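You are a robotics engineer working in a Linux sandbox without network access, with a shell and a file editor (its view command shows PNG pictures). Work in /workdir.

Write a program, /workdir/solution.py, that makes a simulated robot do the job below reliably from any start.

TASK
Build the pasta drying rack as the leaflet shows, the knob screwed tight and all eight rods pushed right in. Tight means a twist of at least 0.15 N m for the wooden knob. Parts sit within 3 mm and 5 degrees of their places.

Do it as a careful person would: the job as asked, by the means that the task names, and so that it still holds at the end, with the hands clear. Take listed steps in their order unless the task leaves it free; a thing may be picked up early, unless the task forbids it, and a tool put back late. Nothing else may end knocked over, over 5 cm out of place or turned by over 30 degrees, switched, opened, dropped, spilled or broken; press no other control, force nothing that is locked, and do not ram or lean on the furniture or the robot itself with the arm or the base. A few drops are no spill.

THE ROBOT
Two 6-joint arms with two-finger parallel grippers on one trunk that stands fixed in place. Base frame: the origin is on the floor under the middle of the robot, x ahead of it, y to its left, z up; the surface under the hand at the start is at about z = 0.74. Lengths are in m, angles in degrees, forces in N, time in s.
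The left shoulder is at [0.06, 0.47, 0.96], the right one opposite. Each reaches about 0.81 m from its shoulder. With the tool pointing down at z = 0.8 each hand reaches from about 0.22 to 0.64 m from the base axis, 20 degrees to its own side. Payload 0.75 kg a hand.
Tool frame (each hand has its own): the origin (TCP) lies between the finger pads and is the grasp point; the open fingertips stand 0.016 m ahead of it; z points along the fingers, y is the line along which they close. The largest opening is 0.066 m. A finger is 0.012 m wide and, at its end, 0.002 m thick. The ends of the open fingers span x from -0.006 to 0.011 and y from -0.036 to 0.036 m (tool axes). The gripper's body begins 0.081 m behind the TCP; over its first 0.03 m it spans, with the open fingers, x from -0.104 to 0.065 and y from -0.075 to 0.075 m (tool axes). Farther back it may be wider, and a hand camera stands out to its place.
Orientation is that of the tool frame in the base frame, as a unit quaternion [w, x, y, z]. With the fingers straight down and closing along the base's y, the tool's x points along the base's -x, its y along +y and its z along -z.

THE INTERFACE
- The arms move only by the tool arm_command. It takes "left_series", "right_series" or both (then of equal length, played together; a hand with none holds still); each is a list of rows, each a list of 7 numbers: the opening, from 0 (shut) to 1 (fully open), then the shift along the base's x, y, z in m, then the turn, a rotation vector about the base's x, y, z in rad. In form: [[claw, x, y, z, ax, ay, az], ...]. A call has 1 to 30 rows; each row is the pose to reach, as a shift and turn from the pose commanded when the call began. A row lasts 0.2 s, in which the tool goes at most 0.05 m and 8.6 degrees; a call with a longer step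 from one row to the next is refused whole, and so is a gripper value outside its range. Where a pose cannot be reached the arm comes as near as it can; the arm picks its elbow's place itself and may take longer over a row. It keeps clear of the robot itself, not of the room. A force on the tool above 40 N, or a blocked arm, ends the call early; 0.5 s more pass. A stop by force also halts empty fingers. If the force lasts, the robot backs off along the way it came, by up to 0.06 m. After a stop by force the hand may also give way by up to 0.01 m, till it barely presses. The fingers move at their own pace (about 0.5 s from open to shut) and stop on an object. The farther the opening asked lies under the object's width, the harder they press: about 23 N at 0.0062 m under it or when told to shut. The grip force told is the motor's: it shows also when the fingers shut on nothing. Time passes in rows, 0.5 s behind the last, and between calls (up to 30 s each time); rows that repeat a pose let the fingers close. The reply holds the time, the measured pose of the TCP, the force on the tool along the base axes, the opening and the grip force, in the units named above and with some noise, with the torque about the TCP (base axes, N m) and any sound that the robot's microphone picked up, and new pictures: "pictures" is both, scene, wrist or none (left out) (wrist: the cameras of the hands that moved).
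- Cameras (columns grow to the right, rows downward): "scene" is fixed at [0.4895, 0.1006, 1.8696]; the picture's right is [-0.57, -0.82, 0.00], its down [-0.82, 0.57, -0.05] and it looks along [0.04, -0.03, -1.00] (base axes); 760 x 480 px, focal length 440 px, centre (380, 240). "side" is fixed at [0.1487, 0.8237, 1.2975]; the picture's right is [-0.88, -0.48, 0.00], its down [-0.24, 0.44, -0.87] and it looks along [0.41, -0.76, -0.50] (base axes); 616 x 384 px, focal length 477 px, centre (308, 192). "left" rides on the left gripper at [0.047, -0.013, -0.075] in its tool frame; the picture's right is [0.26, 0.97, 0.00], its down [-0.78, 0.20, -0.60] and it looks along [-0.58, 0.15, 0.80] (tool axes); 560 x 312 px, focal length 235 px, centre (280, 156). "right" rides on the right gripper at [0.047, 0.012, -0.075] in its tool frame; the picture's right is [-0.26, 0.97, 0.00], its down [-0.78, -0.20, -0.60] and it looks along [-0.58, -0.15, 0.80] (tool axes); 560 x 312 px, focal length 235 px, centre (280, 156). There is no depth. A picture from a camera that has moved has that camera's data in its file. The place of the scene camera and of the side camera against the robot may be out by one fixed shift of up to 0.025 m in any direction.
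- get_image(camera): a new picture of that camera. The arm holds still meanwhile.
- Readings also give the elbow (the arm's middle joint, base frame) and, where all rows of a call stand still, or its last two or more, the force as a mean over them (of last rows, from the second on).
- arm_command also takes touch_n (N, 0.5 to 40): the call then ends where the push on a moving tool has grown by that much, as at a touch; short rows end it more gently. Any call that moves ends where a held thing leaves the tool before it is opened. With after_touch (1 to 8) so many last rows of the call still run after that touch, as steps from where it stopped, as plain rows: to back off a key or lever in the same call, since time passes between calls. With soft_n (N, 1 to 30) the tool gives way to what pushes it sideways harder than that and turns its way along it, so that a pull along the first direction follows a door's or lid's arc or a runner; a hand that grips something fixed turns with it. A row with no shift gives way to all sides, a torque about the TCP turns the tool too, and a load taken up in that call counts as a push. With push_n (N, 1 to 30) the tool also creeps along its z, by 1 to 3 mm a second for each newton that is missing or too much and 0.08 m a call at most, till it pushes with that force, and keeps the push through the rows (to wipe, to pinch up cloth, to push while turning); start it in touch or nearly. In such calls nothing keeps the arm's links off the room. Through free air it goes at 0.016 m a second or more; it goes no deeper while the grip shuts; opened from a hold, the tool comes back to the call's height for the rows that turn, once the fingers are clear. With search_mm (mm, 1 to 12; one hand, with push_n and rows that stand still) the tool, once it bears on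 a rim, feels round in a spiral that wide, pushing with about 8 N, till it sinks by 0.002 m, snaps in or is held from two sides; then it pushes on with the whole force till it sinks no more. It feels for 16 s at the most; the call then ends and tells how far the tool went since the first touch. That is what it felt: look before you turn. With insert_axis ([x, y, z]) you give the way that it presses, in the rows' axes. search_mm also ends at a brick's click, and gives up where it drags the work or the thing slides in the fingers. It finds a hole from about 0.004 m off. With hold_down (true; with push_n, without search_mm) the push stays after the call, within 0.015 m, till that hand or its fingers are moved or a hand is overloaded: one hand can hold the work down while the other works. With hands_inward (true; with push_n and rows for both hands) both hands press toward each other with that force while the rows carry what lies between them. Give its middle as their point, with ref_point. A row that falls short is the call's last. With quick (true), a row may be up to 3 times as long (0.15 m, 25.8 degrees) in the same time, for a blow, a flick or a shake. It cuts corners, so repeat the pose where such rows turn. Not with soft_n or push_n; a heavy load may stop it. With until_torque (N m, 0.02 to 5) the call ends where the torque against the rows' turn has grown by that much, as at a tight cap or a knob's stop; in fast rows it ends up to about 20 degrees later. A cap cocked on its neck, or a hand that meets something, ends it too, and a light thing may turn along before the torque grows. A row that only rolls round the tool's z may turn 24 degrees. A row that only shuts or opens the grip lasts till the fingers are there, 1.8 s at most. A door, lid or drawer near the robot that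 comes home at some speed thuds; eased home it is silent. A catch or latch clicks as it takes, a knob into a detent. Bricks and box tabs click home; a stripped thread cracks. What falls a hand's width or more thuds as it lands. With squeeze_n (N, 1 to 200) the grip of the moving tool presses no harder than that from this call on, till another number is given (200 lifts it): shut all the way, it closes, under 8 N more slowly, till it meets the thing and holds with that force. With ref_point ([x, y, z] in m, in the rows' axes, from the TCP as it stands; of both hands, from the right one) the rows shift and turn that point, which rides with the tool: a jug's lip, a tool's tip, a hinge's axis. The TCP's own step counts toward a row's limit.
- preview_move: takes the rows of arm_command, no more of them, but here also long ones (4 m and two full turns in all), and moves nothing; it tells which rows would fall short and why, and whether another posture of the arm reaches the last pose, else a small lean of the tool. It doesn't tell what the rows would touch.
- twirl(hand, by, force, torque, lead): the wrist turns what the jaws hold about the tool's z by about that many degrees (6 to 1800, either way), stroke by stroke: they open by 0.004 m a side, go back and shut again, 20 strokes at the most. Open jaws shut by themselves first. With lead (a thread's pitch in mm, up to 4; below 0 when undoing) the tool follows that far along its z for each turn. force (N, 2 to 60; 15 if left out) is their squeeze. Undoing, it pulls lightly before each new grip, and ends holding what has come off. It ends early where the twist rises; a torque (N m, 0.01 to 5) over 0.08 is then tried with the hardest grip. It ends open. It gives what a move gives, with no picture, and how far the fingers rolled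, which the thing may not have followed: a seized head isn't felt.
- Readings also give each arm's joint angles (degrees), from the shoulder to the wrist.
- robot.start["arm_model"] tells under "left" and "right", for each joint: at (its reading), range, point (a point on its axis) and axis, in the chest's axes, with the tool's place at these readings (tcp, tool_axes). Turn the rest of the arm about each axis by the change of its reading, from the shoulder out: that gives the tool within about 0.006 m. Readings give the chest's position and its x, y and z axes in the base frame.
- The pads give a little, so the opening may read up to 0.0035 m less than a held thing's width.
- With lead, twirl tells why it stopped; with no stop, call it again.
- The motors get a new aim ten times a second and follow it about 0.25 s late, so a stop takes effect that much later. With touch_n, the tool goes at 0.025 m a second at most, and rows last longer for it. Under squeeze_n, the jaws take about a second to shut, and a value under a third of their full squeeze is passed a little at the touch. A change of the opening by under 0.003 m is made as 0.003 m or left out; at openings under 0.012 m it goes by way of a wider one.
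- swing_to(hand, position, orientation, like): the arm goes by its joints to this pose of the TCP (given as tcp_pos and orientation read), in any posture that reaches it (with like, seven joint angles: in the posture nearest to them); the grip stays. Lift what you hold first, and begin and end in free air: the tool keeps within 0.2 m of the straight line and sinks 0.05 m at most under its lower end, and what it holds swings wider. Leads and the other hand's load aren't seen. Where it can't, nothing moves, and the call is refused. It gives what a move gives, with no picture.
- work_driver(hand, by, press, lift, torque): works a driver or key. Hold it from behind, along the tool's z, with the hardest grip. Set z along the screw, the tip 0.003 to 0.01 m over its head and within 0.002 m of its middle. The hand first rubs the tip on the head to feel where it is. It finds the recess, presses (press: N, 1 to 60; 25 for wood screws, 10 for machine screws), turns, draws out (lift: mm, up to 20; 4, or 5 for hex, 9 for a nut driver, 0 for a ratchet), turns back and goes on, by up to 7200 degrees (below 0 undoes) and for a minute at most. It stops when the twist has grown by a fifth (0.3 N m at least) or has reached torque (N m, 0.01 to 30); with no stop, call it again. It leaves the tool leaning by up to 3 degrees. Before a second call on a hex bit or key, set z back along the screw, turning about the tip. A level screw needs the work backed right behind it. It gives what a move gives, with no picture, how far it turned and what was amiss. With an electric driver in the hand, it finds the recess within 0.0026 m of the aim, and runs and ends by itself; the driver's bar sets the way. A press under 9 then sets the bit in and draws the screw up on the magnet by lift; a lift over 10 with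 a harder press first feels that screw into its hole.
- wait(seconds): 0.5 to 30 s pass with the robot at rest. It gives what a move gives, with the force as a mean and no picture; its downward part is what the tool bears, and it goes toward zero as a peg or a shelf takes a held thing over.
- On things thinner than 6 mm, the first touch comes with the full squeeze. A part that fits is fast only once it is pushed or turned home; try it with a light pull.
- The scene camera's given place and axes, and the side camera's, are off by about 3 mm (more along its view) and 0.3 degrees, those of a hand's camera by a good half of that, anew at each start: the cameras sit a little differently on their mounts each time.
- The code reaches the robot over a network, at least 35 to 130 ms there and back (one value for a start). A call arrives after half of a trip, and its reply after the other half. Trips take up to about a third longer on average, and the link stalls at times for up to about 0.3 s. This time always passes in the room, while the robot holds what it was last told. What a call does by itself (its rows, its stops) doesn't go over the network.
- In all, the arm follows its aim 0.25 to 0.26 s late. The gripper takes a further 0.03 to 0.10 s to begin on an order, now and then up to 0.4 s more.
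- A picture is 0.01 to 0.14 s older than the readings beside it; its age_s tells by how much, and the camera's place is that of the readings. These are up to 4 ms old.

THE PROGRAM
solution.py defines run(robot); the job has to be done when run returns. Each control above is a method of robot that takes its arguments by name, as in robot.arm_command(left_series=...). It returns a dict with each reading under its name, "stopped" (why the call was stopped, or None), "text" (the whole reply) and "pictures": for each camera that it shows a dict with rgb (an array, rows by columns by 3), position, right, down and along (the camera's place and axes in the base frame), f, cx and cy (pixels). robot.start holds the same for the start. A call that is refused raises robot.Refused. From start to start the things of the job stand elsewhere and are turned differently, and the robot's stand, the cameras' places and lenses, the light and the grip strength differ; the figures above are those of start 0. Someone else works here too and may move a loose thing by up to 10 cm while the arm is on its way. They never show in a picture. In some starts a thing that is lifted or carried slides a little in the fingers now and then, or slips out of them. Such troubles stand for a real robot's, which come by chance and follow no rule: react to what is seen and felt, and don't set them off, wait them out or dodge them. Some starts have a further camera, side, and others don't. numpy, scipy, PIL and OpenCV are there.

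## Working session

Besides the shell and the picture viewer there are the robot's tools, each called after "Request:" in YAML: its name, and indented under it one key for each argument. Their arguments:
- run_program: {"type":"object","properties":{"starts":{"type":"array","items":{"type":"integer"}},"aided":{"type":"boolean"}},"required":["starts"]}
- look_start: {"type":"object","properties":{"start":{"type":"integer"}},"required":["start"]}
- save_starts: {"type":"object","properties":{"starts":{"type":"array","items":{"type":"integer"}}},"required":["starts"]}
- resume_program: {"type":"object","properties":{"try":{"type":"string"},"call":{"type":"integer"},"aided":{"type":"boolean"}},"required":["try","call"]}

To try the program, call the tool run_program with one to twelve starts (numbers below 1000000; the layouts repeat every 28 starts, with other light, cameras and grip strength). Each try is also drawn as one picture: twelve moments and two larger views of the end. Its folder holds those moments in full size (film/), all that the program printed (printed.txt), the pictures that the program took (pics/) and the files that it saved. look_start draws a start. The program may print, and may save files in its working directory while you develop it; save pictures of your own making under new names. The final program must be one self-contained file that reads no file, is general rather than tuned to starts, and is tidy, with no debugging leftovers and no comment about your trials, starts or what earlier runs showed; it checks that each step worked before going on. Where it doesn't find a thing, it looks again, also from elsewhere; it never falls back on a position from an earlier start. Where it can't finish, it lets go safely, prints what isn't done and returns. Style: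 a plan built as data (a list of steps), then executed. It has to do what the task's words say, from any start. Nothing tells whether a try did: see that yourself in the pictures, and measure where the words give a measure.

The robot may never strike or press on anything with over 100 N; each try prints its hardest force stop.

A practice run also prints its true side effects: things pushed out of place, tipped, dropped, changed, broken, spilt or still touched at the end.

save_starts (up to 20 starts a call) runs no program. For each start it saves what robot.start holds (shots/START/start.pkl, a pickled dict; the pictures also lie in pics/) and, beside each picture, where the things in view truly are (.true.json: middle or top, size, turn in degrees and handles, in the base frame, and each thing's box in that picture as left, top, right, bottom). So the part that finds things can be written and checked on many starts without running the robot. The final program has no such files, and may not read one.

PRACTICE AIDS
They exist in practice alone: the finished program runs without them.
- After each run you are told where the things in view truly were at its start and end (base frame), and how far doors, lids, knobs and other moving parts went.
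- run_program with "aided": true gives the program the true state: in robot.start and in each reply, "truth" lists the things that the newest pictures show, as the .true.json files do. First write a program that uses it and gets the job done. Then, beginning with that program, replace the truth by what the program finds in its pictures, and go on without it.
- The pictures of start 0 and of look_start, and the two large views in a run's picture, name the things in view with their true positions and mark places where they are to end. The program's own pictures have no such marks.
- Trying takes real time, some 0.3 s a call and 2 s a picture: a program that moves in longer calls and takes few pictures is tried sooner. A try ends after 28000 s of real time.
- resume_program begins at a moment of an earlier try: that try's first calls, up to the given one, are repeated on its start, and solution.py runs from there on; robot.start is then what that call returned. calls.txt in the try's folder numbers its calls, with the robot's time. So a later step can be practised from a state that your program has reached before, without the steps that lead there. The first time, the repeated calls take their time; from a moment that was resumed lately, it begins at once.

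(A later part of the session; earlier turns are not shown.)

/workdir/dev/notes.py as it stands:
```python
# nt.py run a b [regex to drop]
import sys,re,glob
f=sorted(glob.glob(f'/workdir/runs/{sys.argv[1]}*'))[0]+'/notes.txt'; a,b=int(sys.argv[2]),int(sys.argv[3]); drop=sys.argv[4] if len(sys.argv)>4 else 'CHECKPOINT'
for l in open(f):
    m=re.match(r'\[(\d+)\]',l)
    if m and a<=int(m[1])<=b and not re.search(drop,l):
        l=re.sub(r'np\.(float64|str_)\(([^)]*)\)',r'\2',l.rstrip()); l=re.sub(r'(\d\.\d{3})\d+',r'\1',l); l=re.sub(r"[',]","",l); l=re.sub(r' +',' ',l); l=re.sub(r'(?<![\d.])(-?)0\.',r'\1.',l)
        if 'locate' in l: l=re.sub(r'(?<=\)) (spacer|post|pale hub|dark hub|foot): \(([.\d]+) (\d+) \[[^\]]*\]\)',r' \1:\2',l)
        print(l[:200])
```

```bash
cd /workdir; cat dev/src/35_space.py dev/src/40_world.py
```

```text
# ---------------------------------------------------------------- keeping clear of things

def span(x, y, z):
    """A box from its limits in mm."""
    limits = np.array([sorted(x), sorted(y), sorted(z)]) / 1000
    return Pose(limits.mean(1)), (limits[:, 1] - limits[:, 0]) / 2


HAND_BODY = [span((-27, 27), (-76, 76), (-108, -78)), span((-33, 33), (-35, 35), (-215, -108)),
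             span((-108, -52), (-24, 24), (-150, -96)), span((-52, -27), (-15, 15), (-150, -112)),
             span((27, 66), (-25, 25), (-104, -72))]
FINGER = [((-25, 25), (5, 29), (-78, -30)), ((-18, 17), (1, 22), (-30, -8)), ((-12, 12), (0, 14), (-8, 8)),
          ((-8, 8), (0, 8), (8, 15)), ((-6, 6), (0, 4), (15, 20))]


def finger_boxes(opening):
    return [span(x, side * (np.array(y) + opening * 500), z) for side in (1, -1) for x, y, z in FINGER]


def limb(a, b, half):
    z = unit(b - a)
    y = unit([-z[1], z[0] + 1e-9, 0])
    return Pose((a + b) / 2, np.array([skew(y) @ z, y, z]).T), np.array([half, half, norm(b - a) / 2 + 0.02])


def arm_boxes(arm, q, opening):
    """Boxes round the upper arm, the forearm, the hand's body and its fingers."""
    tool, points, _ = arm.chain.frames(q)
    points = points + arm.shift
    return [limb(points[1], points[2], 0.05), limb(points[2], points[3], 0.038)] + \
        placed(tool.shifted(arm.shift), HAND_BODY + finger_boxes(opening))


def stacked(boxes):
    return np.array([at.p for at, _ in boxes]), np.array([at.R for at, _ in boxes]), np.array([half for _, half in boxes])


def gaps_between(mine, theirs, most=0.08):
    """For each box of one stack, a lower bound on its distance from another stack; below 0 they overlap."""
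    (p, R, a), (o, S, b) = mine, theirs
    beyond = np.maximum(np.abs(np.einsum("mij,nmi->nmj", S, p[:, None] - o)) - b, 0)
    i, j = np.nonzero(np.linalg.norm(beyond, axis=2) - np.linalg.norm(a, axis=1)[:, None] < most)
    A, B = R[i].transpose(0, 2, 1), S[j].transpose(0, 2, 1)
    crossed = A[:, :, None, [1, 2, 0]] * B[:, None, :, [2, 0, 1]] - A[:, :, None, [2, 0, 1]] * B[:, None, :, [1, 2, 0]]
    axes = np.concatenate([A, B, unit(crossed.reshape(-1, 9, 3) + 1e-9)], 1)
    apart = np.abs(axes @ (o[j] - p[i])[..., None]) - np.abs(axes @ R[i]) @ a[i][..., None] - np.abs(axes @ S[j]) @ b[j][..., None]
    gaps = np.full(len(p), most)
    np.minimum.at(gaps, i, apart.max(1)[:, 0])
    return gaps


class Space:
    """The room that one arm has, with its fingers at an opening and perhaps a load."""

    SWEEP = np.array([0.65, 0.65, 0.5, 0.25, 0.3, 0.15])

    def __init__(self, arm, opening, obstacles, load=()):
        self.arm = arm
        self.kit = stacked([(at, half + 0.006) for at, half in HAND_BODY] + finger_boxes(opening) + list(load))
        self.obstacles = stacked(obstacles)
        self.low = np.maximum(arm.chain.low + 7 * DEG, np.array([-100, -70, 18, -180, 12, -180]) * DEG) + arm.zero
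        self.high = np.minimum(arm.chain.high - DEG, np.array([100, 90, 155, 168, 114, 168]) * DEG) + arm.zero

    def gaps(self, q):
        tool, points, axes = self.arm.chain.frames(q)
        points = points + self.arm.shift
        limbs = stacked([limb(points[1], points[2], 0.056), limb(points[2], points[3], 0.044)])
        kit = tool(self.kit[0]) + self.arm.shift, tool.R @ self.kit[1], self.kit[2]
        off_waist_axis = (points[3] - points[0]) @ np.cross(axes[1], UP) - 0.07
        return np.r_[gaps_between([np.concatenate(pair) for pair in zip(limbs, kit)], self.obstacles), off_waist_axis]

    def gap(self, q):
        return self.gaps(q).min()

    def awkward(self, q):
        """How near the joints are to a straight wrist, a straight elbow or their limits."""
        shortfalls = np.r_[(30 * DEG - q[4]) / (10 * DEG), (58 * DEG - q[2]) / (14 * DEG),
                           1 - np.minimum(q - self.low, self.high - q) / (15 * DEG)]
        return float((np.maximum(shortfalls, 0) ** 2).sum())

    def rate(self, poses, least=0.0015, limit=np.inf):
        """The cost of passing through the poses, and the joint angles at each; or None."""
        chain = list(itertools.takewhile(self.allows, map(self.arm.posture, poses)))
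        if len(chain) < len(poses) or np.abs(np.diff(chain, axis=0)).max(initial=0) > 1.3:
            return None
        cost = max(map(self.awkward, chain))
        if cost >= limit:
            return None
        gaps = np.min([self.gaps(q) for q in chain], 0)
        cost += (max(0, 0.02 - gaps[:2 + len(HAND_BODY)].min()) / 0.01) ** 2
        return (cost, chain) if gaps.min() > least and cost < limit else None

    def allows(self, q):
        return q is not None and bool(np.all(q > self.low) and np.all(q < self.high))

    def length(self, a, b):
        return np.linalg.norm((b - a) * self.SWEEP, axis=-1)

    def advance(self, a, b, margin):
        """The share of the way from a to b that keeps the margin."""
        length, share, good = max(self.length(a, b), 1e-6), 0.0, 0.0
        while True:
            spare = self.gap(a + (b - a) * share) - margin(a + (b - a) * share)
            if spare < 0 or share == 1:
                return good if spare < 0 else 1.0
            good, share = share, min(1.0, share + max(0.7 * spare, 0.008) / length)

    def route(self, start, goal):
        """Joint angles to pass, in straight joint moves, with as much clearance as is to be had."""
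        for clearance, growth, effort in ((0.025, 0.12, 250), (0.018, 0.05, 300), (0.01, 0.02, 600)):
            path = self.grow(start, goal, clearance, growth, effort)
            if path:
                return path
        raise Trouble(f"the {self.arm.name} arm finds no free way")

    def grow(self, start, goal, clearance, growth, effort):
        """A route by two random trees that grow together; or None."""
        ends = [(q, self.gap(q) - 0.002) for q in (start, goal)]

        def margin(q):
            return min(clearance, *(gap + growth * self.length(q, end) for end, gap in ends))

        def cleared(a, b):
            return self.advance(a, b, margin) == 1

        if cleared(start, goal):
            return [start, goal]
        random = np.random.default_rng(1)
        trees = [[[start]], [[goal]]]
        for count in range(effort):
            grown, other = trees[count % 2], trees[1 - count % 2]
            middle = start + (goal - start) * random.random()
            aim = middle + random.normal(size=6) * random.uniform(0.02, 0.1 + count / 1000) / self.SWEEP
            aim, tips = np.clip(aim - (0, 0.15, 0, 0, 0, 0), self.low, self.high), []
            for tree in (grown, other):
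                branch = tree[int(np.argmin(self.length(np.array([way[-1] for way in tree]), aim)))]
                share = self.advance(branch[-1], aim, margin)
                if share == 0:
                    break
                aim = branch[-1] + (aim - branch[-1]) * share
                tree.append(branch + [aim])
                tips.append(tree[-1])
            if len(tips) == 2 and share == 1:
                path = tips[0] + tips[1][-2::-1]
                return self.shortened(path if count % 2 == 0 else path[::-1], cleared, random)
        return None

    def shortened(self, path, cleared, random):
        for _ in range(40):
            if len(path) > 2:
                i, j = sorted(random.choice(len(path) - 1, 2, replace=False))
                a, b = (path[k] + (path[k + 1] - path[k]) * np.clip(random.uniform(-0.5, 1.5), 0, 1) for k in (i, j))
                if cleared(a, b):
                    path = path[:i + 1] + [a, b] + path[j + 1:]
                    path = path[:1] + [q for before, q in zip(path, path[1:]) if self.length(before, q) > 1e-9]
        kept = path[:1]
        for q, after in zip(path[1:], path[2:]):
            if not cleared(kept[-1], after):
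                kept.append(q)
        return kept + path[-1:]

    def travel(self, path):
        arm, run = self.arm, []
        for a, b in zip(path, path[1:]):
            count = int(max(self.length(a, b) / 0.04, np.abs(b - a).max() / (7 * DEG))) + 1
            run += [a + (b - a) * (i + 1) / count for i in range(count)]
        arm.force = np.zeros(3)
        arm.follow(run)
        if np.abs(arm.q - arm.aim).max() > 12 * DEG:
            arm.rest()
            raise Trouble(f"the {arm.name} arm was held up on its way")


# ---------------------------------------------------------------- what the robot knows of the room

TABLE = 0.74
FURNITURE = [span((100, 1400), (-1200, 1200), (300, 1000 * TABLE)), span((-300, 190), (-700, 700), (300, 850))]
VIEW_JITTER, VIEW_ERROR = spread(0.6, 0.6, 0.13, 0.13), spread(1.5, 1.5, 0.25, 0.25)
GRIP_DEPTH = 0.008
PLAY = {"post": spread(0.2, 0.4, 0.7, 1.0), "pale hub": spread(0.25, 0.4, 0.5, 1.2), "dark hub": spread(0.25, 0.5, 0.5, 1.2),
        "spacer": spread(0.25, 0.4, 0.5, 1.2), "knob": spread(0.5, 2, 2, 0)}
DROOP = 2.3 * DEG


def camera_pose(picture):
    U, _, V = np.linalg.svd(np.array([picture["right"], picture["down"], picture["along"]], float).T)
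    return Pose(picture["position"], U @ V)


class Thing:
    """A thing on the table, or carried by a hand or another thing, from which its place then counts."""

    def __init__(self, name, place):
        self.name, self.place, self.carrier, self.seat = name, place, None, None
        self.missing, self.tumbled, self.entered, self.order = False, False, False, None
        self.kind = name.rstrip("0123456789 ")
        self.shape = SHAPES[self.kind]

    @property
    def pose(self):
        return self.place if self.carrier is None else self.carrier.pose @ self.place

    @property
    def arm(self):
        return self.carrier if isinstance(self.carrier, Arm) else None

    def rests_on(self, other):
        return self is other or isinstance(self.carrier, Thing) and self.carrier.rests_on(other)

    def pose_in(self, view):
        return view.tools[self.arm.name] @ self.place if self.arm else self.pose

    def hand_over(self, carrier, seat=None):
        pose = self.pose
        self.carrier, self.seat, self.entered = carrier, seat, False
        self.place = pose if carrier is None else carrier.pose.inv() @ pose

    def freedom(self, wide):
        """The unknown of its place, and how that moves it; 'wide' widens the ways in which it can slide."""
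        if self.arm:
            swivel = 2.0 * wide if self.kind == "knob" else 0.7
            slide = 0.05 if self.entered else 1.5 * wide
            unknown = Unknown(np.r_[np.array([slide, 0.5, slide]) / 1000, np.array([swivel, 1.5 * wide, swivel]) * DEG])
            return unknown, carried(self.place.shifted(-GRIP_DEPTH * UP))
        if self.carrier is None:
            height, tip = (2 * wide, 1.5 * wide) if self.tumbled else (0.8, 0.7 if self.kind == "post" else 0.3)
            spin = min(wide * max(1.0, 0.05 / self.shape.bulk[0][1].max()), 15)
            return Unknown(spread(2 * wide, height, tip, spin)), carried(Pose(R=self.place.R))
        if self.kind == "rod":
            out, down = unit(self.seat.p * (1, 1, 0)), -np.sign(self.carrier.pose.R[2, 2]) * UP
            tip = Pose(self.seat.p - out * ROD_LENGTH / 2, np.c_[down, np.cross(out, down), out])
            unknown = Unknown(np.r_[np.array([0.3, 0.2, 2 * wide]) / 1000, np.array([1.5, 0.7, 0]) * DEG])
            change, resting = carried(tip.inv() @ self.seat), tip @ Pose(R=ry(DROOP)) @ tip.inv() @ self.seat
        else:
            unknown = Unknown(PLAY[self.kind] * ((1, 1, 1, wide, wide, 1) if self.kind == "post" else (1, 1, wide, 1, 1, 1)))
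            change, resting = np.eye(6), self.seat
        unknown.expected = np.linalg.solve(change, self.place.step_to(resting))
        return unknown, change


class Shot:
    """A picture with the joint readings of its moment."""

    def __init__(self, world, name, picture):
        self.name, self.picture = name, picture
        self.joints = {hand: arm.read_q() for hand, arm in world.arms.items()}
        self.openings = {hand: arm.opening for hand, arm in world.arms.items()}
        if name in HANDS:
            chain, q = world.arms[name].chain, self.joints[name]
            tool, read = camera_pose(picture) @ world.told_mounts[name].inv(), chain.pose(q)
            J = chain.jacobian(q, read.p)
            miss = np.r_[tool.p - read.p, rotvec(tool.R @ read.R.T)]
            self.joints[name] = q + J.T @ np.linalg.solve(J @ J.T + 1e-4 * np.eye(6), miss)


class World:
    """Where the cameras and the things are."""

    def __init__(self, link):
        self.link = link
        self.arms = {hand: Arm(link, hand) for hand in HANDS}
        pictures = link.reading["pictures"]
        self.told_mounts = {hand: arm.read_pose().inv() @ camera_pose(pictures[hand]) for hand, arm in self.arms.items()}
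        self.mounts = dict(self.told_mounts)
        self.overhead = camera_pose(pictures["scene"])
        self.things = {}

    def all(self, kind):
        return [thing for thing in self.things.values() if thing.kind == kind]

    def nearest_arm(self, point):
        return min(self.arms.values(), key=lambda arm: norm(arm.chain.shoulder - point))

    def other(self, arm):
        return next(other for other in self.arms.values() if other is not arm)

    def held(self, arm):
        return [thing for thing in self.things.values() if thing.arm is arm]

    def shoot(self, name):
        return Shot(self, name, self.link.call("get_image", camera=name)["pictures"][name])

    def view(self, shot):
        """The shot as the present calibration explains it."""
        joints = {hand: shot.joints[hand] + arm.zero for hand, arm in self.arms.items()}
        tools = {hand: arm.chain.pose(joints[hand]).shifted(arm.shift) for hand, arm in self.arms.items()}
        view = View(shot.picture, tools[shot.name] @ self.mounts[shot.name] if shot.name in HANDS else self.overhead)
        view.name, view.tools, view.joints = shot.name, tools, joints
        for hand, arm in self.arms.items():
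            if hand == shot.name:
                view.mask_fingers(tools[hand], shot.openings[hand])
            else:
                view.solids += arm_boxes(arm, joints[hand], shot.openings[hand])
        return view

    def look(self, name):
        return self.view(self.shoot(name))

    def screened(self, view, sought):
        """The view in which all things but the sought ones only hide what is behind them."""
        view = copy.copy(view)
        view.solids = view.solids + [box for thing in self.things.values() if thing not in sought and not thing.missing
                                     for box in placed(thing.pose_in(view), thing.shape.solids)]
        return view

    def sighting(self, view, camera, guesses):
        return self.screened(view, guesses), camera, [(thing.name, thing.shape, guess) for thing, guess in guesses.items()]

    def locate(self, views, things, wide=1.0):
        """Fits the things to the views, as the first view's arm has it; the fit's 'places' are the result."""
        things = list(things)
        for thing in things:
            if isinstance(thing.carrier, Thing) and thing.carrier not in things:
                things.append(thing.carrier)
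        guesses = {thing: Guess(thing.place, terms=[thing.freedom(wide)]) for thing in things}
        for thing, guess in guesses.items():
            guess.parent = guesses.get(thing.carrier)
        sightings = []
        for view in views:
            here = {thing: Guess(thing.place, None, Guess(view.tools[thing.arm.name]), guess.terms) if thing.arm else guess
                    for thing, guess in guesses.items()}
            sightings.append(self.sighting(view, Guess(view.camera, None if view is views[0] else VIEW_ERROR), here))
        fit = Fit(sightings).search()
        fit.places = {thing: guess.relative() for thing, guess in guesses.items()}
        note("locate", [v.name for v in views], wide, {t.name: (round(fit.match.get(t.name, 0), 2), round(fit.seen.get(t.name, 0)), (g.terms[0][0].value / spread(1, 1, 1, 1)).round(1).tolist()) for t, g in guesses.items()})
        keep_fit(fit, "locate")
        return fit

    def see(self, views, wanted, others=(), wides=(1.0, 4.0)):
        """Updates the things' places from the views; tells whether the wanted ones were found."""
        for wide in wides:
            fit = self.locate(views, [*wanted, *others], wide)
            if all(fit.match.get(thing.name, 0) > 0.5 and fit.seen[thing.name] > 10 for thing in wanted):
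                for thing, place in fit.places.items():
                    thing.place = place
                for view, (_, camera, _) in zip(views, fit.sightings):
                    view.camera = camera.pose()
                return True
        return False

    def gauge(self, views, rod):
        """Updates a rod in its hub from views of the rack; tells whether they show how far it stands out."""
        unknown, change = rod.freedom(3)
        guess = Guess(rod.place, None, Guess(rod.carrier.pose), [(unknown, change)])
        fit = Fit([self.sighting(view, Guess(view.camera), {rod: guess}) for view in views]).search()
        note("gauge", rod.name, round(fit.match.get(rod.name, 0), 2), round(np.sqrt(unknown.doubt[2, 2]) * 1e3, 2), round(norm(guess.relative().p[:2]) * 1e3, 1))
        keep_fit(fit, "gauge")
        if fit.match.get(rod.name, 0) < 0.5:
            return False
        rod.place = guess.relative()
        return unknown.doubt[2, 2] < 0.00065 ** 2

    def obstacles(self, arm, ignore=(), other_at=None):
        """Boxes round all that the arm has to keep clear of."""
        other = self.other(arm)
        boxes = FURNITURE + [box for thing in self.things.values() if not thing.arm and thing not in ignore
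                             for box in placed(thing.pose, thing.shape.bulk)]
        for q in [other.aim] if other_at is None else other_at:
            boxes += [(at, half + 0.006) for at, half in arm_boxes(other, q, other.opening)]
            boxes += [box for thing in self.held(other) for box in placed(other.tool(q) @ thing.place, thing.shape.bulk)]
        return boxes

    def space(self, arm, ignore=(), opening=None, other_at=None):
        load = [box for thing in self.held(arm) if thing not in ignore for box in placed(thing.place, thing.shape.bulk)]
        return Space(arm, arm.opening if opening is None else opening, self.obstacles(arm, ignore, other_at), load)

    def travel(self, arm, q):
        """Moves the arm to the joint angles, and the other arm out of its way first."""
        if self.space(arm).gap(q) < min(0.02, self.space(arm, other_at=[]).gap(q)):
            self.park(self.other(arm))
        try:
            path = self.space(arm).route(arm.aim, q)
        except Trouble:
            self.park(self.other(arm))
            path = self.space(arm).route(arm.aim, q)
        self.space(arm).travel(path)

    def park(self, arm):
        """Draws the arm back to its own side, out of the overhead camera's way."""
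        pose = Pose((0.27, arm.chain.shoulder[1] * 1.1, 1.08), tool_axes(-arm.chain.sense * 15 * DEG, 30 * DEG))
        q, space = arm.solve(pose), self.space(arm)
        if np.abs(q - arm.aim).max() > 6 * DEG:
            space.travel(space.route(arm.aim, q))

    def sight(self, arm, point, azimuth, tilt, roll, distance):
        """Takes a picture with the hand's camera from about this direction, or None where the arm has no room."""
        space, side = self.space(arm), arm.chain.sense
        for farther, steeper in itertools.product((0, 0.04, 0.08), (0, 12, 24, 36)):
            R = tool_axes(heading(point - arm.chain.shoulder) + side * azimuth * DEG, (tilt + steeper) * DEG, side * roll * DEG)
            q = arm.posture(Pose(point - R @ (-0.04, 0, distance + farther), R))
            if space.allows(q) and q[4] > 20 * DEG and space.gap(q) > 0.05:
                self.travel(arm, q)
                return self.shoot(arm.name)
        return None
```

```bash
cd /workdir; cat dev/src/45_search.py dev/src/50_calibrate.py dev/src/55_lookout.py
```

```text
# ---------------------------------------------------------------- searching the table

WORK_AREA = np.array([(0.22, -0.72), (0.95, 0.72)])
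ANY = 9.0


def tint(brightness, redness, yellowness):
    """Ranges of a colour's brightness, red over green and green over blue, as logarithms against the table's."""
    return np.array([brightness, redness, yellowness]).T


PALE = tint((0.2, ANY), (-0.17, -0.03), (-0.2, 0.03))
REDDISH = tint((-1.0, 0.0), (0.17, 0.45), (-0.2, 0.25))
BORE = tint((-ANY, -0.8), (-ANY, ANY), (-ANY, ANY)), Shape().box(0.003, 0.003, HUB_HEIGHT - 0.004, HUB_HEIGHT - 0.003)
COLOURS = {
    "leaflet": [(tint((-0.2, ANY), (-0.27, -0.13), (-0.4, -0.2)), None)],
    "foot": [(tint((0.2, ANY), (-0.3, -0.2), (-0.45, -0.3)), None)],
    "spacer": [(tint((-0.8, 0.5), (-0.9, -0.36), (-0.45, -0.15)), None)],
    "pale hub": [(PALE, None), BORE], "dark hub": [(REDDISH, None), BORE], "knob": [(REDDISH, None)],
    "rods on rest": [(PALE, None)], "rod": [(PALE, None)], "post": [(PALE, None)],
    "post in holder": [
        (tint((-0.45, -0.15), (0.035, 0.11), (-0.07, 0.08)), Shape().box(HOLDER_HALF, HOLDER_HALF, 0.029, 0.03)),
        (tint((-0.3, ANY), (-0.2, -0.02), (-0.2, 0.15)), Shape().box(0.008, 0.008, 0.06, 0.25)),
        (tint((-1.0, ANY), (-0.35, -0.13), (-0.5, -0.24)), Shape().box(0.001, 0.001, 0.273, 0.279))],
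}


def tints(view):
    tint = np.log(view.image + 4) @ np.array([[1 / 3, 1, 0], [1 / 3, -1, 1], [1 / 3, 0, -1]], np.float32)
    points = np.array([(x, y, TABLE) for x in np.arange(0.28, 0.75, 0.01) for y in np.arange(-0.5, 0.5, 0.01)])
    pixels = view.project(points)
    x, y = pixels[view.shows(pixels) & ~hidden(view.camera.p, points, view.solids)].round().astype(int).T
    return tint - np.median(tint[y, x], 0) if len(x) > 50 else np.zeros_like(tint)


def uncovered(view):
    """Where nothing that is known is in the way."""
    clear = view.clear.copy()
    for at, half in view.solids:
        corners = at(half * list(itertools.product((1, -1), repeat=3)))
        if view.camera.local(corners)[:, 2].min() > 0.02:
            cv2.fillConvexPoly(clear, cv2.convexHull(view.project(corners).round().astype(np.int32)), 0)
    return clear > 0


class Search:
    """Looks all over the table in one view for a kind of thing in one way of lying, by its colours and its edges."""

    def __init__(self, view, kind, resting=Pose()):
        self.view, self.kind, self.resting = view, kind, resting
        self.random = random = np.random.default_rng(0)
        self.clear, seen = uncovered(view), tints(view)
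        shape = Shape().add(SHAPES[kind], resting)
        self.size = max(half.max() for _, half in shape.bulk)
        self.patches = []
        for (low, high), part in COLOURS[kind][:None if resting.lean < 0.3 else 1]:
            apart = (seen - np.clip(seen, low, high)) / (0.1, 0.025, 0.04)
            likeness = np.where(self.clear, np.exp(-0.5 * (apart ** 2).sum(2)), 0.25)
            self.patches.append((cv2.dilate(likeness, None) if self.patches else likeness, self.within(part or shape)))
        points = self.patches[0][1]
        around = points + unit(random.normal(size=points.shape) * (1, 1, 0)) * 0.018
        self.around = around[np.linalg.norm(around[:, None, :2] - points[:, :2], axis=2).min(1) > 0.009][:70]
        lengths = np.linalg.norm(shape.edges[:, 1] - shape.edges[:, 0], axis=1)
        chosen = random.choice(len(lengths), 200 if shape.sharp.mean() > 0.6 else 600, p=lengths / lengths.sum())
        a, b, *self.faces = shape.edges[chosen].transpose(1, 0, 2)
        self.points, self.ways, self.sharp = a + (b - a) * random.random((len(a), 1)), unit(b - a), shape.sharp[chosen]

    def within(self, shape):
        areas = np.array([np.sort(half)[1:].prod() for _, half in shape.solids])
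        boxes = [shape.solids[i] for i in self.random.choice(len(areas), 1500, p=areas / areas.sum())]
        return np.array([at(half * self.random.uniform(-1, 1, 3)) for at, half in boxes])

    def pixels(self, points, places):
        """Where the points show when the thing is at each of the places (x, y, z, yaw)."""
        cos, sin, (x, y, z) = np.cos(places[:, 3:]), np.sin(places[:, 3:]), points.T
        return self.view.project(places[:, None, :3] + np.stack([cos * x - sin * y, sin * x + cos * y, z + 0 * cos], 2))

    def cells(self, pixels):
        columns, rows = np.clip(pixels + 0.5, 0, np.array(self.clear.shape[::-1]) - 1).astype(int).transpose(2, 0, 1)
        return rows, columns

    def shown(self, point):
        """The share of the thing that nothing hides when it is at the point."""
        return self.clear[self.cells(self.pixels(self.patches[0][1], np.r_[point, 0][None]))].mean()

    def contrast(self, places):
        """How much better the colours suit in the thing than round it."""
        shares = [likeness[self.cells(self.pixels(points[:20 if i else 80], places))].mean(1)
                  for i, (likeness, points) in enumerate(self.patches)]
        shares[0] -= self.patches[0][0][self.cells(self.pixels(self.around, places))].mean(1) / len(shares)
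        return np.prod(np.maximum(shares, 0) + 0.05, 0) ** (1 / len(shares))

    def edginess(self, places, reach):
        """The share of the thing's edges that have an edge of the picture near them."""
        (x, y, z), cos, sin = (self.view.camera.p - places[:, :3]).T, np.cos(places[:, 3]), np.sin(places[:, 3])
        eyes = np.c_[cos * x + sin * y, cos * y - sin * x, z]
        one, other = (eyes @ face.T - (self.points * face).sum(1) for face in self.faces)
        shown = np.where(self.sharp, np.maximum(one, other) > 0, one * other < 0)
        pixels = self.pixels(self.points, places)
        along, cells = self.pixels(self.points + 0.001 * self.ways, places) - pixels, self.cells(pixels)
        layers = np.round(np.arctan2(-along[..., 0], along[..., 1]) / (np.pi / 8)).astype(int) % 8
        return (np.where(self.clear[cells], self.view.edge_map(reach)[(layers, *cells)], 0.3) * shown).sum(1) / (shown.sum(1) + 1)

    def best(self, area=WORK_AREA, heights=lambda places: TABLE):
        """How well the likeliest pose suits the view, from 0 to 2, and that pose; by a narrowing random search."""
        yaw = 50 * DEG if self.kind == "leaflet" else np.pi
        count = int(np.clip(60000 * np.prod(area[1] - area[0]), 3000, 60000))
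        places = self.random.uniform((*area[0], 0, -yaw), (*area[1], 0, yaw), (count, 4))
        places[:, 2] = heights(places[:, :2])
        scores = np.concatenate([self.contrast(part) for part in np.array_split(places, 20)])
        places = places[np.argsort(-scores)[:count // 30]]
        for reach, step in ((4, 0.01), (4, 0.006), (2, 0.004), (2, 0.002), (1, 0.001), (1, 0)):
            places[:, :2] = np.clip(places[:, :2], *area)
            places[:, 2] = heights(places[:, :2])
            scores = self.contrast(places) + self.edginess(places, reach)
            order, best = np.argsort(-scores), []
            while len(order) and len(best) < 12:
                best.append(order[0])
                order = order[np.linalg.norm(places[order, :2] - places[order[0], :2], axis=1) > 0.012]
            leaders = places[best]
            jitter = self.random.normal(size=(120, len(best), 4)) * np.geomspace(0.05, 5, 120)[:, None, None]
            places = (leaders + jitter * step * np.array([1, 1, 0, 0.7 / self.size])).reshape(-1, 4)
        if self.sharp.mean() < 0.6 or self.kind == "leaflet":
            return scores.max(), Pose(leaders[0, :3], rz(leaders[0, 3])) @ self.resting
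        return max((self.polished(place + (0, 0, 0, spin * DEG)) for place in leaders[scores[best] > 0.7 * scores.max()][:5]
                    for spin in (0, 30, -30)), key=lambda found: found[0])

    def polished(self, place):
        start = Pose(place[:3], rz(place[3])) @ self.resting
        guess = Guess(start, terms=[(Unknown(spread(3, 0.1, 0.1, min(10, 0.6 / self.size))), carried(Pose(R=start.R)))])
        match = Fit([(self.view, Guess(self.view.camera), [(self.kind, SHAPES[self.kind], guess)])]).search(2).match
        pose = guess.pose() @ self.resting.inv()
        return self.contrast(np.r_[pose.p, pose.yaw][None])[0] + match.get(self.kind, 0), guess.pose()


# ---------------------------------------------------------------- finding the arms' and cameras' errors

ZERO_SPREAD = np.array([1.2, 0.6, 0.6, 3.0, 1.8, 3.0]) * DEG
ARM_SPREAD = np.r_[ZERO_SPREAD, np.full(3, 0.003)]
OVERHEAD_SPREAD = spread(13, 13, 0.35, 0.35)


def lying(thing, across, spin):
    """Spread of a thing that lies on the table, in its own axes."""
    if thing.kind == "rod":
        return np.r_[np.array([across, 0.1, across]) / 1000, 0.03 * DEG, spin * DEG, 0]
    return spread(across, 0.05, 0.02, spin)


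def by_arm_errors(arm, view):
    """How the hand camera's pose changes with the joints' zeros and the arm's place."""
    camera = view.camera
    J = np.c_[arm.chain.jacobian(view.joints[arm.name], camera.p - arm.shift), np.eye(6, 3)]
    return np.kron(np.eye(2), camera.R.T) @ J


class Calibration:
    """Looks at the things with all cameras and finds what makes the pictures agree."""

    SIGHTS = [("foot", 0, 10, 0, 0.24), ("rest", 0, 15, 0, 0.2), ("foot", 25, 35, -30, 0.17),
              ("foot", -30, 30, 70, 0.2), ("foot", -35, 45, 150, 0.22), ("rest", -20, 5, -80, 0.17),
              ("rest", 30, 30, 40, 0.2), ("rest", 0, 40, 150, 0.22), ("foot", 0, 20, -60, 0.28)]

    def __init__(self, world):
        self.world, self.shots = world, []
        self.marks = [thing for thing in world.things.values() if thing.kind not in ("leaflet", "rest") and not thing.missing]
        self.doubt = np.diag(np.r_[ARM_SPREAD, ARM_SPREAD, 0.013, 0.013] ** 2)

    def find_mount(self, hand, shots):
        """The hand camera's place, from the fingers in its pictures."""
        mount = Guess(self.world.told_mounts[hand], spread(1.6, 3.0, 0.17, 0.17))
        sightings = [(View(shot.picture, mount.base), mount, [("fingers", finger_shape(shot.openings[hand]), Guess(Pose()))])
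                     for shot in shots]
        if Fit(sightings).search().match.get("fingers", 0) > 0.4:
            self.world.mounts[hand] = mount.pose()

    def locate_camera(self, shot):
        """Searches for the things in one picture and learns from it; tells whether they were there."""
        world, arm = self.world, self.world.arms[shot.name]
        view = world.view(shot)
        H = np.zeros((6, 20))
        first = 9 * HANDS.index(arm.name)
        H[:, first:first + 9] = by_arm_errors(arm, view)
        H[:3, 18:] = -view.camera.R.T[:, :2]
        noise = np.diag(spread(2.5, 4, 0.5, 0.4) ** 2)
        step, root = Unknown(np.ones(6)), np.linalg.cholesky(H @ self.doubt @ H.T + noise)
        camera = Guess(view.camera, terms=[(step, root)])
        Fit([world.sighting(view, camera, {thing: Guess(thing.pose) for thing in self.marks})]).search(6)
        fit = Fit([world.sighting(view, camera, {thing: Guess(thing.pose, lying(thing, 3, 2)) for thing in self.marks})])
        fit.refine((6, 4, 3, 2))
        note("cal view", shot.name, round(fit.score), step.value, {str(k): round(v, 2) for k, v in fit.match.items()})
        keep_fit(fit, "cal")
        if fit.score < 40:
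            return False
        gain = self.doubt @ H.T @ np.linalg.inv(H @ self.doubt @ H.T + noise + root @ step.doubt @ root.T)
        change = gain @ root @ step.value
        self.doubt -= gain @ H @ self.doubt
        for i, each in enumerate(world.arms.values()):
            each.correct(change[9 * i:9 * i + 9])
        world.overhead = world.overhead.shifted((*change[18:], 0))
        for thing in world.things.values():
            thing.place = thing.place.shifted((*change[18:], 0))
        return True

    def adjust(self, reaches):
        """Fits the arms' errors, the overhead camera and the things to all pictures at once."""
        world = self.world
        errors = {hand: Unknown(ARM_SPREAD) for hand in HANDS}
        for hand, arm in world.arms.items():
            errors[hand].expected = -np.r_[arm.zero, arm.shift]
        overhead = Guess(world.overhead, OVERHEAD_SPREAD)
        overhead.own.expected = world.overhead.step_to(camera_pose(self.shots[0].picture))
        guesses = {thing: Guess(thing.pose, lying(thing, 4, 3)) for thing in self.marks}
        sightings = []
        for view in map(world.view, self.shots):
            camera = overhead if view.name == "scene" else Guess(
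                view.camera, VIEW_JITTER, terms=[(errors[view.name], by_arm_errors(world.arms[view.name], view))])
            shown = {thing: guess for thing, guess in guesses.items() if view.name in HANDS or thing.kind != "rod"}
            sightings.append(world.sighting(view, camera, shown))
        fit = Fit(sightings).refine(reaches)
        for hand, arm in world.arms.items():
            arm.correct(errors[hand].value)
        before, world.overhead = world.overhead, overhead.pose()
        for thing in world.things.values():
            ray = world.overhead.R @ before.local(thing.pose.p)
            seen = Pose(world.overhead.p + ray * (thing.pose.p[2] - world.overhead.p[2]) / ray[2], thing.pose.R)
            thing.place = guesses[thing].pose() if thing in guesses else seen
        note("adjust", {str(k): round(v, 2) for k, v in fit.match.items()}, {h: ((a.zero / DEG).round(2).tolist(), (a.shift * 1e3).round(1).tolist()) for h, a in world.arms.items()}, np.sqrt(np.mean([c.own.value ** 2 for v, c, b in fit.sightings[1:]], 0)) / spread(1, 1, 1, 1))

    def run(self, overview):
        world = self.world
        self.shots = [overview]
        for arm in world.arms.values():
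            shots = [world.shoot(arm.name)]
            self.find_mount(arm.name, shots)
            for kind, *direction in self.SIGHTS:
                if sum(shot.name == arm.name for shot in self.shots) < 6:
                    point = min((thing.pose.p for thing in world.all(kind)), key=lambda p: norm(p - arm.chain.shoulder))
                    shot = world.sight(arm, point, *direction)
                    shots += [shot] if shot else []
                    self.shots += [shot] if shot and self.locate_camera(shot) else []
            self.find_mount(arm.name, shots)
            world.park(arm)
            if sum(shot.name == arm.name for shot in self.shots) < 3:
                raise Trouble(f"the {arm.name} camera does not find the parts")
            self.adjust((8, 6, 4, 3, 2))
        self.adjust((4, 3, 2, 2))


# ---------------------------------------------------------------- finding things, and finding them again

FOUND = 1.05
ON_ITS_SIDE = {"pale hub": HUB_HALF, "dark hub": HUB_HALF, "spacer": SPACER_HALF, "knob": 0.0155,
               "post": POST_HALF, "rod": ROD_RADIUS}


def restings(kind):
    """The ways in which a thing can lie on a level top."""
    lying = [Pose((0, 0, ON_ITS_SIDE[kind]), ry(np.pi / 2))] if kind in ON_ITS_SIDE else []
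    return lying if kind in ("post", "rod") else [Pose()] + lying


def square(point, half):
    return np.clip([point[:2] - half, point[:2] + half], *WORK_AREA)


class Lookout:
    """Keeps track of the things that lie loose on the table."""

    def __init__(self, world):
        self.world = world

    def survey(self):
        world = self.world
        world.things = {}
        for arm in world.arms.values():
            arm.rest()
            world.park(arm)
        overview = world.shoot("scene")
        groups = [(kind, {kind: Pose()}) for kind in ("leaflet", "foot")]
        groups += [("rods on rest", {f"rest {i + 1}": Pose(), **{f"rod {4 * i + j + 1}": ON_REST[j] for j in range(4)}})
                   for i in range(2)]
        groups += [(kind, {kind: Pose()}) for kind in ("spacer", "dark hub", "knob", "pale hub")]
        groups += [("post in holder", {"holder": Pose(), "post": IN_HOLDER})]
        for kind, members in groups:
            quality, pose = Search(world.screened(world.view(overview), ()), kind).best()
            note("survey", kind, round(quality, 2), pose.p, round(pose.yaw / DEG))
            for name, offset in members.items():
                world.things[name] = Thing(name, pose @ offset)
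                world.things[name].missing = quality < FOUND and kind != "leaflet"
        Calibration(world).run(overview)
        for kind, members in groups:
            things = [world.things[name] for name in members]
            if things[0].missing:
                pose, _ = self.hunt(things, [(kind, Pose())])
                for thing, offset in zip(things, members.values()):
                    thing.place, thing.missing = pose @ offset, False

    def heights(self, places):
        """The height of what a thing would lie on at each of the places."""
        heights, points = np.full(len(places), TABLE), np.c_[places, np.full(len(places), TABLE)]
        for kind, half, top in (("rest", (0.065, 0.08), ROD_REST_HEIGHT - ROD_RADIUS), ("foot", FOOT_HALF, FOOT_HEIGHT)):
            for thing in self.world.all(kind):
                heights[np.all(np.abs(thing.pose.local(points)[:, :2]) < half, 1) & (not thing.missing)] = TABLE + top
        return heights

    def search(self, view, things, ways, area=WORK_AREA):
        """How well the likeliest of the ways (kind, resting) suits the view, its pose and its kind."""
        view = self.world.screened(view, [other for other in self.world.things.values()
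                                          if other.kind == "rest" or any(map(other.rests_on, things))])
        found = [(*Search(view, kind, resting).best(area, self.heights), kind) for kind, resting in ways]
        note("search", view.name, [(kind, round(q, 2), pose.p.round(3).tolist()) for q, pose, kind in found])
        return max(found, key=lambda each: each[0])

    def hunt(self, things, ways):
        """Searches from above, then with the hands' cameras from all over the table."""
        world, last = self.world, things[0].pose.p * (1, 1, 0) + TABLE * UP
        for arm in world.arms.values():
            world.park(arm)
        quality, pose, kind = self.search(world.look("scene"), things, ways)
        spots = [np.array([x, y, TABLE]) for x in (0.4, 0.7) for y in (-0.42, -0.14, 0.14, 0.42)]
        for spot in [pose.p, last] + sorted(spots, key=lambda spot: norm(spot - last)):
            arm = world.nearest_arm(spot)
            shot = quality < FOUND and world.sight(world.other(arm) if world.held(arm) else arm, spot, 0, 15, 0, 0.22)
            if shot:
                quality, pose, kind = self.search(world.view(shot), things, ways, square(spot, 0.22))
        if quality < FOUND:
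            raise Trouble(f"the {things[0].name} is nowhere to be seen")
        return pose, kind

    def retrieve(self, thing):
        """Finds a thing that was moved or has fallen."""
        things, ways = [thing], [(thing.kind, resting) for resting in restings(thing.kind)]
        if thing.kind == "post":
            things, ways = things + self.world.all("holder"), ways + [("post in holder", Pose())]
        pose, kind = self.hunt(things, ways)
        if kind == "post in holder":
            things[1].place, pose = pose, pose @ IN_HOLDER
        if kind == "foot":
            pose = pose @ Pose(R=rz(thing.pose.yaw - pose.yaw - wrap(thing.pose.yaw - pose.yaw, np.pi / 2)))
        thing.place, thing.missing, thing.tumbled = pose, False, kind not in ("foot", "post in holder")

    def review(self):
        """Looks from above whether the loose parts are still where they were, and finds those that are not."""
        world = self.world
        view = world.look("scene")
        for thing in world.things.values():
            if thing.carrier is None and thing.kind in COLOURS and thing.kind not in ("leaflet", "rod"):
                standing = thing.kind == "post" and not thing.tumbled
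                things = [world.things["holder"], thing] if standing else [thing]
                pose = things[0].pose
                screened = world.screened(view, [other for other in world.things.values() if any(map(other.rests_on, things))])
                search = Search(screened, "post in holder" if standing else thing.kind, Pose(R=pose.R) if thing.tumbled else Pose())
                if not thing.missing and search.shown(pose.p) > 0.9:
                    quality = search.best(square(pose.p, 0.012), lambda places: pose.p[2])[0]
                    note("review", thing.name, round(quality, 2))
                    thing.missing = quality < 0.8
        for thing in world.things.values():
            if thing.missing:
                self.retrieve(thing)
```

```bash
cd /workdir; cat dev/mk.py dev/full.py dev/devlog.py dev/sub.py; ls dev runs
```

```text
# mk.py exp [run call] -> solution.py
import sys,glob,pickle
s=''.join(open(f).read() for f in sorted(glob.glob('/workdir/dev/src/*.py')) if '90_' not in f)+open('/workdir/dev/devlog.py').read()
if len(sys.argv)>2:
    S=pickle.load(open(sorted(glob.glob(f'/workdir/runs/{sys.argv[2]}*'))[0]+'/states.pkl','rb')); c=int(sys.argv[3])
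    s+='RESUME = '+repr({**S[c],'call':c})+'\n'
s+=open(f'/workdir/dev/{sys.argv[1]}.py').read(); compile(s,'solution.py','exec'); open('/workdir/solution.py','w').write(s)
def experiment(W):
    done = [title for title, *_ in PLAN].index(RESUME['tag']) + 1 if RESUME and RESUME['tag'] in [t for t, *_ in PLAN] else FROM
    build(Rack(W), PLAN[done:UPTO])
FROM, UPTO = 0, None
ATTEMPTS = 4


# ---- development logging (not part of the final program)
import pickle, time, traceback, os, base64, zlib
np.set_printoptions(precision=2, suppress=True, linewidth=200)
LOG = []
_TXT = []
_FITS = []
def note(*a):
    _TXT.append(f"[{len(LOG)-1}] " + " ".join(str(x) for x in a))
def draw(fit, i=0, sc=2, crop=None):
    view, camera, bodies = fit.sightings[i]
    px, n, *_ = fit.samples(view, camera, bodies, 3)
    im = cv2.resize(view.image.clip(0, 255).astype(np.uint8)[..., ::-1], None, fx=sc, fy=sc, interpolation=cv2.INTER_CUBIC)
    if len(px):
        d, c = view.find_edges(px, n, 2)
        for p, dd, cc in zip(px, d, c):
            cv2.circle(im, tuple(np.round((p + .5) * sc - .5).astype(int)), 0 if sc < 2 else 1, (0, 255, 0) if cc > .4 and abs(dd) < .8 else (255, 0, 255), -1)
        if crop:
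            m = np.clip((px.mean(0) * sc - np.array(crop) / 2), 0, np.array(im.shape[1::-1]) - crop).astype(int); im = im[m[1]:m[1] + crop[1], m[0]:m[0] + crop[0]]
    elif crop: im = im[:crop[1], :crop[0]]
    return im
def keep_fit(fit, tag):
    for i in range(len(fit.sightings)):
        im = draw(fit, i, 2); cv2.putText(im, f'{len(LOG)-1} {tag}', (5, 30), 0, 1, (0, 255, 255), 2)
        _FITS.append((len(LOG) - 1, tag, cv2.imencode('.jpg', im, [cv2.IMWRITE_JPEG_QUALITY, 50])[1].tobytes()))
class Recorder:
    def __init__(s, robot):
        s._r = robot; s.start = robot.start; s.Refused = robot.Refused
        LOG.append(('start', {}, s._slim(robot.start)))
    def _slim(s, r):
        r = dict(r)
        r['pictures'] = {k: {**{a: b for a, b in v.items() if a != 'rgb'}, 'png': cv2.imencode('.webp', v['rgb'], [cv2.IMWRITE_WEBP_QUALITY, 93])[1].tobytes()} for k, v in r.get('pictures', {}).items()}
        return r
    def __getattr__(s, name):
        def f(**k):
            r = getattr(s._r, name)(**k); LOG.append((name, k, s._slim(r)))
            if r.get('stopped'): note('STOP', name, r['stopped'])
            return r
        return f
def _flat(o):
    if isinstance(o, Pose): return ('P', o.p.tolist(), o.R.tolist())
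    if isinstance(o, np.ndarray): return ('A', o.tolist())
    if isinstance(o, Arm): return ('arm', o.name)
    if isinstance(o, Thing): return ('thing', o.name)
    if isinstance(o, dict): return ('D', [(_flat(k), _flat(v)) for k, v in o.items()])
    if isinstance(o, (list, tuple)): return ('L', [_flat(v) for v in o])
    return ('V', o.item() if isinstance(o, np.generic) else o)
def _unflat(t, W):
    k = t[0]
    return Pose(t[1], t[2]) if k == 'P' else np.array(t[1]) if k == 'A' else W.arms[t[1]] if k == 'arm' else W.things[t[1]] if k == 'thing' else \
        {_unflat(a, W): _unflat(b, W) for a, b in t[1]} if k == 'D' else [_unflat(v, W) for v in t[1]] if k == 'L' else t[1]
STATES = {}
def checkpoint(W, tag):
    skip = ('link', 'chain', 'shape', 'arms', 'things')
    f = lambda o: {k: _flat(v) for k, v in vars(o).items() if k not in skip}
    STATES[len(LOG) - 1 + CALL0[0]] = dict(tag=tag, world=f(W), arms={h: f(a) for h, a in W.arms.items()}, things={n: f(t) for n, t in W.things.items()},
                                model={k: W.link.reading[k] for k in ('arm_model', 'chest position')})
    note('CHECKPOINT', tag, len(LOG) - 1 + CALL0[0]); open('notes.txt', 'w').write("\n".join(_TXT) + "\n")
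CALL0 = [0]
def restore(link, S):
    CALL0[0] = S['call']; link.reading.update(S['model'])
    W = World.__new__(World); W.link = link; W.arms = {h: Arm(link, h) for h in HANDS}; W.things = {n: Thing(n, Pose()) for n in S['things']}
    for o, d in [(W, S['world'])] + [(W.arms[h], S['arms'][h]) for h in HANDS] + [(W.things[n], d) for n, d in S['things'].items()]:
        for k, v in d.items():
            if k != 'arm': setattr(o, k, _unflat(v, W))
    return W
def truth_things(T):
    out = {}; rods = []
    for t in T:
        n = t['name']; p = np.array(t['centre']); R = rz(t['yaw'] * DEG)
        if n in ('rod rest', 'post holder'): continue
        if n == 'rod': rods.append(Pose(p, R @ rx(np.pi / 2))); continue
        n = {'marble foot': 'foot', 'square post': 'post', 'green spacer': 'spacer', 'wooden knob': 'knob'}.get(n, n)
        p[2] = .77 if n == 'post' else .74; out[n] = Pose(p, R)
    if 'post' in out: out['holder'] = out['post'].shifted(-.03 * UP)
    rods.sort(key=lambda P: -P.p[1])
    for i, P in enumerate(rods): out[f'rod {i+1}'] = P
    for i in range(len(rods) // 4):
        g = rods[4 * i:4 * i + 4]; out[f'rest {i+1}'] = Pose(np.mean([P.p for P in g], 0) * (1, 1, 0) + .74 * UP, rz(heading(g[0].R[:, 2])))
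    return out
def truth_of(W, name):
    n = {'foot': 'marble foot', 'post': 'square post', 'spacer': 'green spacer', 'knob': 'wooden knob'}.get(name, name.rstrip('0123456789 '))
    c = [t for t in W.link.reading.get('truth', []) if t['name'] == n]
    t = min(c, key=lambda t: norm(t['centre'] - W.things[name].pose.p)) if c else None
    return t and (t['centre'], t['yaw'], t['tilt'])
SERVO = []
def servo_log(arm, path, way, turned, free):
    SERVO.append((len(LOG) - 1, arm.name, free, np.array(path[-3:]), len(path), way, turned, arm.q, arm.force.copy(), arm.trim[1].copy(), arm.trim[-1].copy(), arm.zero.copy()))
def save_log():
    pickle.dump(SERVO, open('servo.pkl', 'wb'))
    pickle.dump(LOG, open('log.pkl', 'wb')); open('notes.txt', 'w').write("\n".join(_TXT) + "\n")
    pickle.dump(STATES, open('states.pkl', 'wb')); pickle.dump(_FITS, open('fits.pkl', 'wb'))
def run(robot):
    t0 = time.time(); link = Link(Recorder(robot))
    try:
        experiment(restore(link, RESUME) if RESUME else World(link))
    except Exception:
        note(traceback.format_exc()); print(traceback.format_exc()[-600:])
    finally:
        note('real', round(time.time() - t0), 'cpu', round(time.process_time()), 'sim', link.reading['time_s']); save_log()
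RESUME = None
def sub(f,a,b,n=1):
    import glob
    f=glob.glob('/workdir/dev/src/'+f+'*')[0]; s=open(f).read(); assert s.count(a)>=1,(f,a); assert n!=1 or s.count(a)==1,(f,a,s.count(a)); open(f,'w').write(s.replace(a,b))
def cut(f,a,b,new):
    import glob
    f=glob.glob('/workdir/dev/src/'+f+'*')[0]; s=open(f).read(); assert s.count(a)==1,(f,a,s.count(a)); i=s.index(a); j=s.index(b,i+1) if b else len(s); open(f,'w').write(s[:i]+new+s[j:])
dev:
cal0.pkl
cal0.py
cal1.py
cal2.pkl
cal2.py
col.py
common.py
devlog.py
dims.py
dry.py
e1.py
e10.py
e11.py
e12.py
e13.py
e14.py
e15.py
e16.py
e17.py
e18.py
e2.py
e3.py
e4.py
e5.py
e6.py
e7.py
e8.py
e9.py
e_1.py
e_2.py
e_3.py
fing.pkl
fing.py
fing2.py
fits.py
fr.py
fr2.pkl
fr2.py
full.py
kin0.py
load.py
mk.py
mont.py
notes.py
notes.txt
parts.py
pics.py
posts.pkl
rect.py
rods.py
src
src_ctx4
src_ctx6
sub.py
sv.py
sv2.py
t1.py
t10.py
t11.py
t12.py
t13.py
t14.py
t15.py
t16.py
t17.py
t2.py
t3.py
t4.py
t5.py
t6.py
t7.py
t8.py
t9.py
tab.py
v0.py

runs:
002_start1
004_start0
005_start0
006_start0
006_start23
006_start26
007_start23
008_start23
009_start10
009_start24
009_start3
010_start3
011_start3
012_start10
013_start10
014_start10
015_start10
016_start10
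017_start10
018_start10
019_start10
020_start10
021_start10
022_start10
023_start10
024_start10
025_start10
028_start0
028_start13
028_start17
028_start2
028_start20
028_start4
029_start4
```

```bash
cd /workdir; cat dev/load.py; python3 dev/notes.py 029_start4 100 130 'locate|settle' | cut -c1-260; ls runs/029_start4 runs/029_start4/film
```

```text
import glob,sys
for _f in sorted(glob.glob('/workdir/dev/src/[0-8]*.py'))+['/workdir/dev/devlog.py']: exec(compile(open(_f).read(),_f,'exec'))
import json
def note(*a): print(*a)
def dec(p):
    if 'rgb' not in p: p['rgb']=cv2.imdecode(np.frombuffer(p['png'],np.uint8),1)
    return p
def sheet(ims,cols,out='/workdir/pics/m1.png'):
    h=max(i.shape[0] for i in ims);w=max(i.shape[1] for i in ims);S=np.zeros((h*((len(ims)+cols-1)//cols),w*cols,3),np.uint8)
    for k,i in enumerate(ims): S[k//cols*h:k//cols*h+i.shape[0],k%cols*w:k%cols*w+i.shape[1]]=i
    cv2.imwrite(out,S)
class Lk:
    def __init__(s,st): s.reading=dict(st)
def rundir(r): return sorted(glob.glob(f'/workdir/runs/{r}*'))[0]
def getlog(r): return pickle.load(open(rundir(r)+'/log.pkl','rb'))
def world_at(r,c):
    S=pickle.load(open(rundir(r)+'/states.pkl','rb')); L=getlog(r); lk=Lk(L[0][2]); return restore(lk,{**S[c],'call':c}),L
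def view_at(W,L,i,cam=None):
    for n,k,r in L[:i+1]: W.link.reading.update(r)
    cam=cam or L[i][1].get('camera') or list(L[i][2]['pictures'])[0]
    return W.view(Shot(W,cam,dec(L[i][2]['pictures'][cam])))
def true_world(k):
    st=pickle.load(open(f'/workdir/shots/{k}/start.pkl','rb')); W=World(Lk(st)); TT={}
    for f in glob.glob(f'/workdir/shots/{k}/pics/*.true.json'):
        for t in json.load(open(f))['things']: TT[t['name'],tuple(t['centre'])]=t
    T=truth_things([t for t in TT.values() if t['name']!='leaflet'])
    W.things={n:Thing(n,P) for n,P in T.items() if n in SHAPES or n[:3] in('rod','res')}
    return W
[104] misfit 4.7 1.6 .4
[110] misfit 4.2 .4 .2
[113] enter 0 True -6.5 1.1 .4 -2.7 ([.302 -.183 .945] -9.0 88) ([.321 -.078 .88] 172.0 1)
[116] pushed [.25 .92 .17] 1.0 ([.305 -.17 .945] -9.0 88) ([.322 -.075 .88] 172.0 2)
[122] gauge rod 8 .86 .33 99.3
[122] shortfall rod 8 [1.38 .23 1.78] True ([.304 -.176 .94] -11.0 92) ([.321 -.08 .942] 80.0 0)
[122] CHECKPOINT push rod 2 into the pale hub 467
[122] STEP push rod 3 into the pale hub 950.5 41
[122] fetch rod 3 .0 left [ -7.64 -. -22.28] 20
runs/029_start4:
calls.txt
film.png
fits.pkl
log.pkl
notes.txt
printed.txt
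servo.pkl
solution.py
states.pklls: cannot access 'runs/029_start4/film': No such file or directory
```

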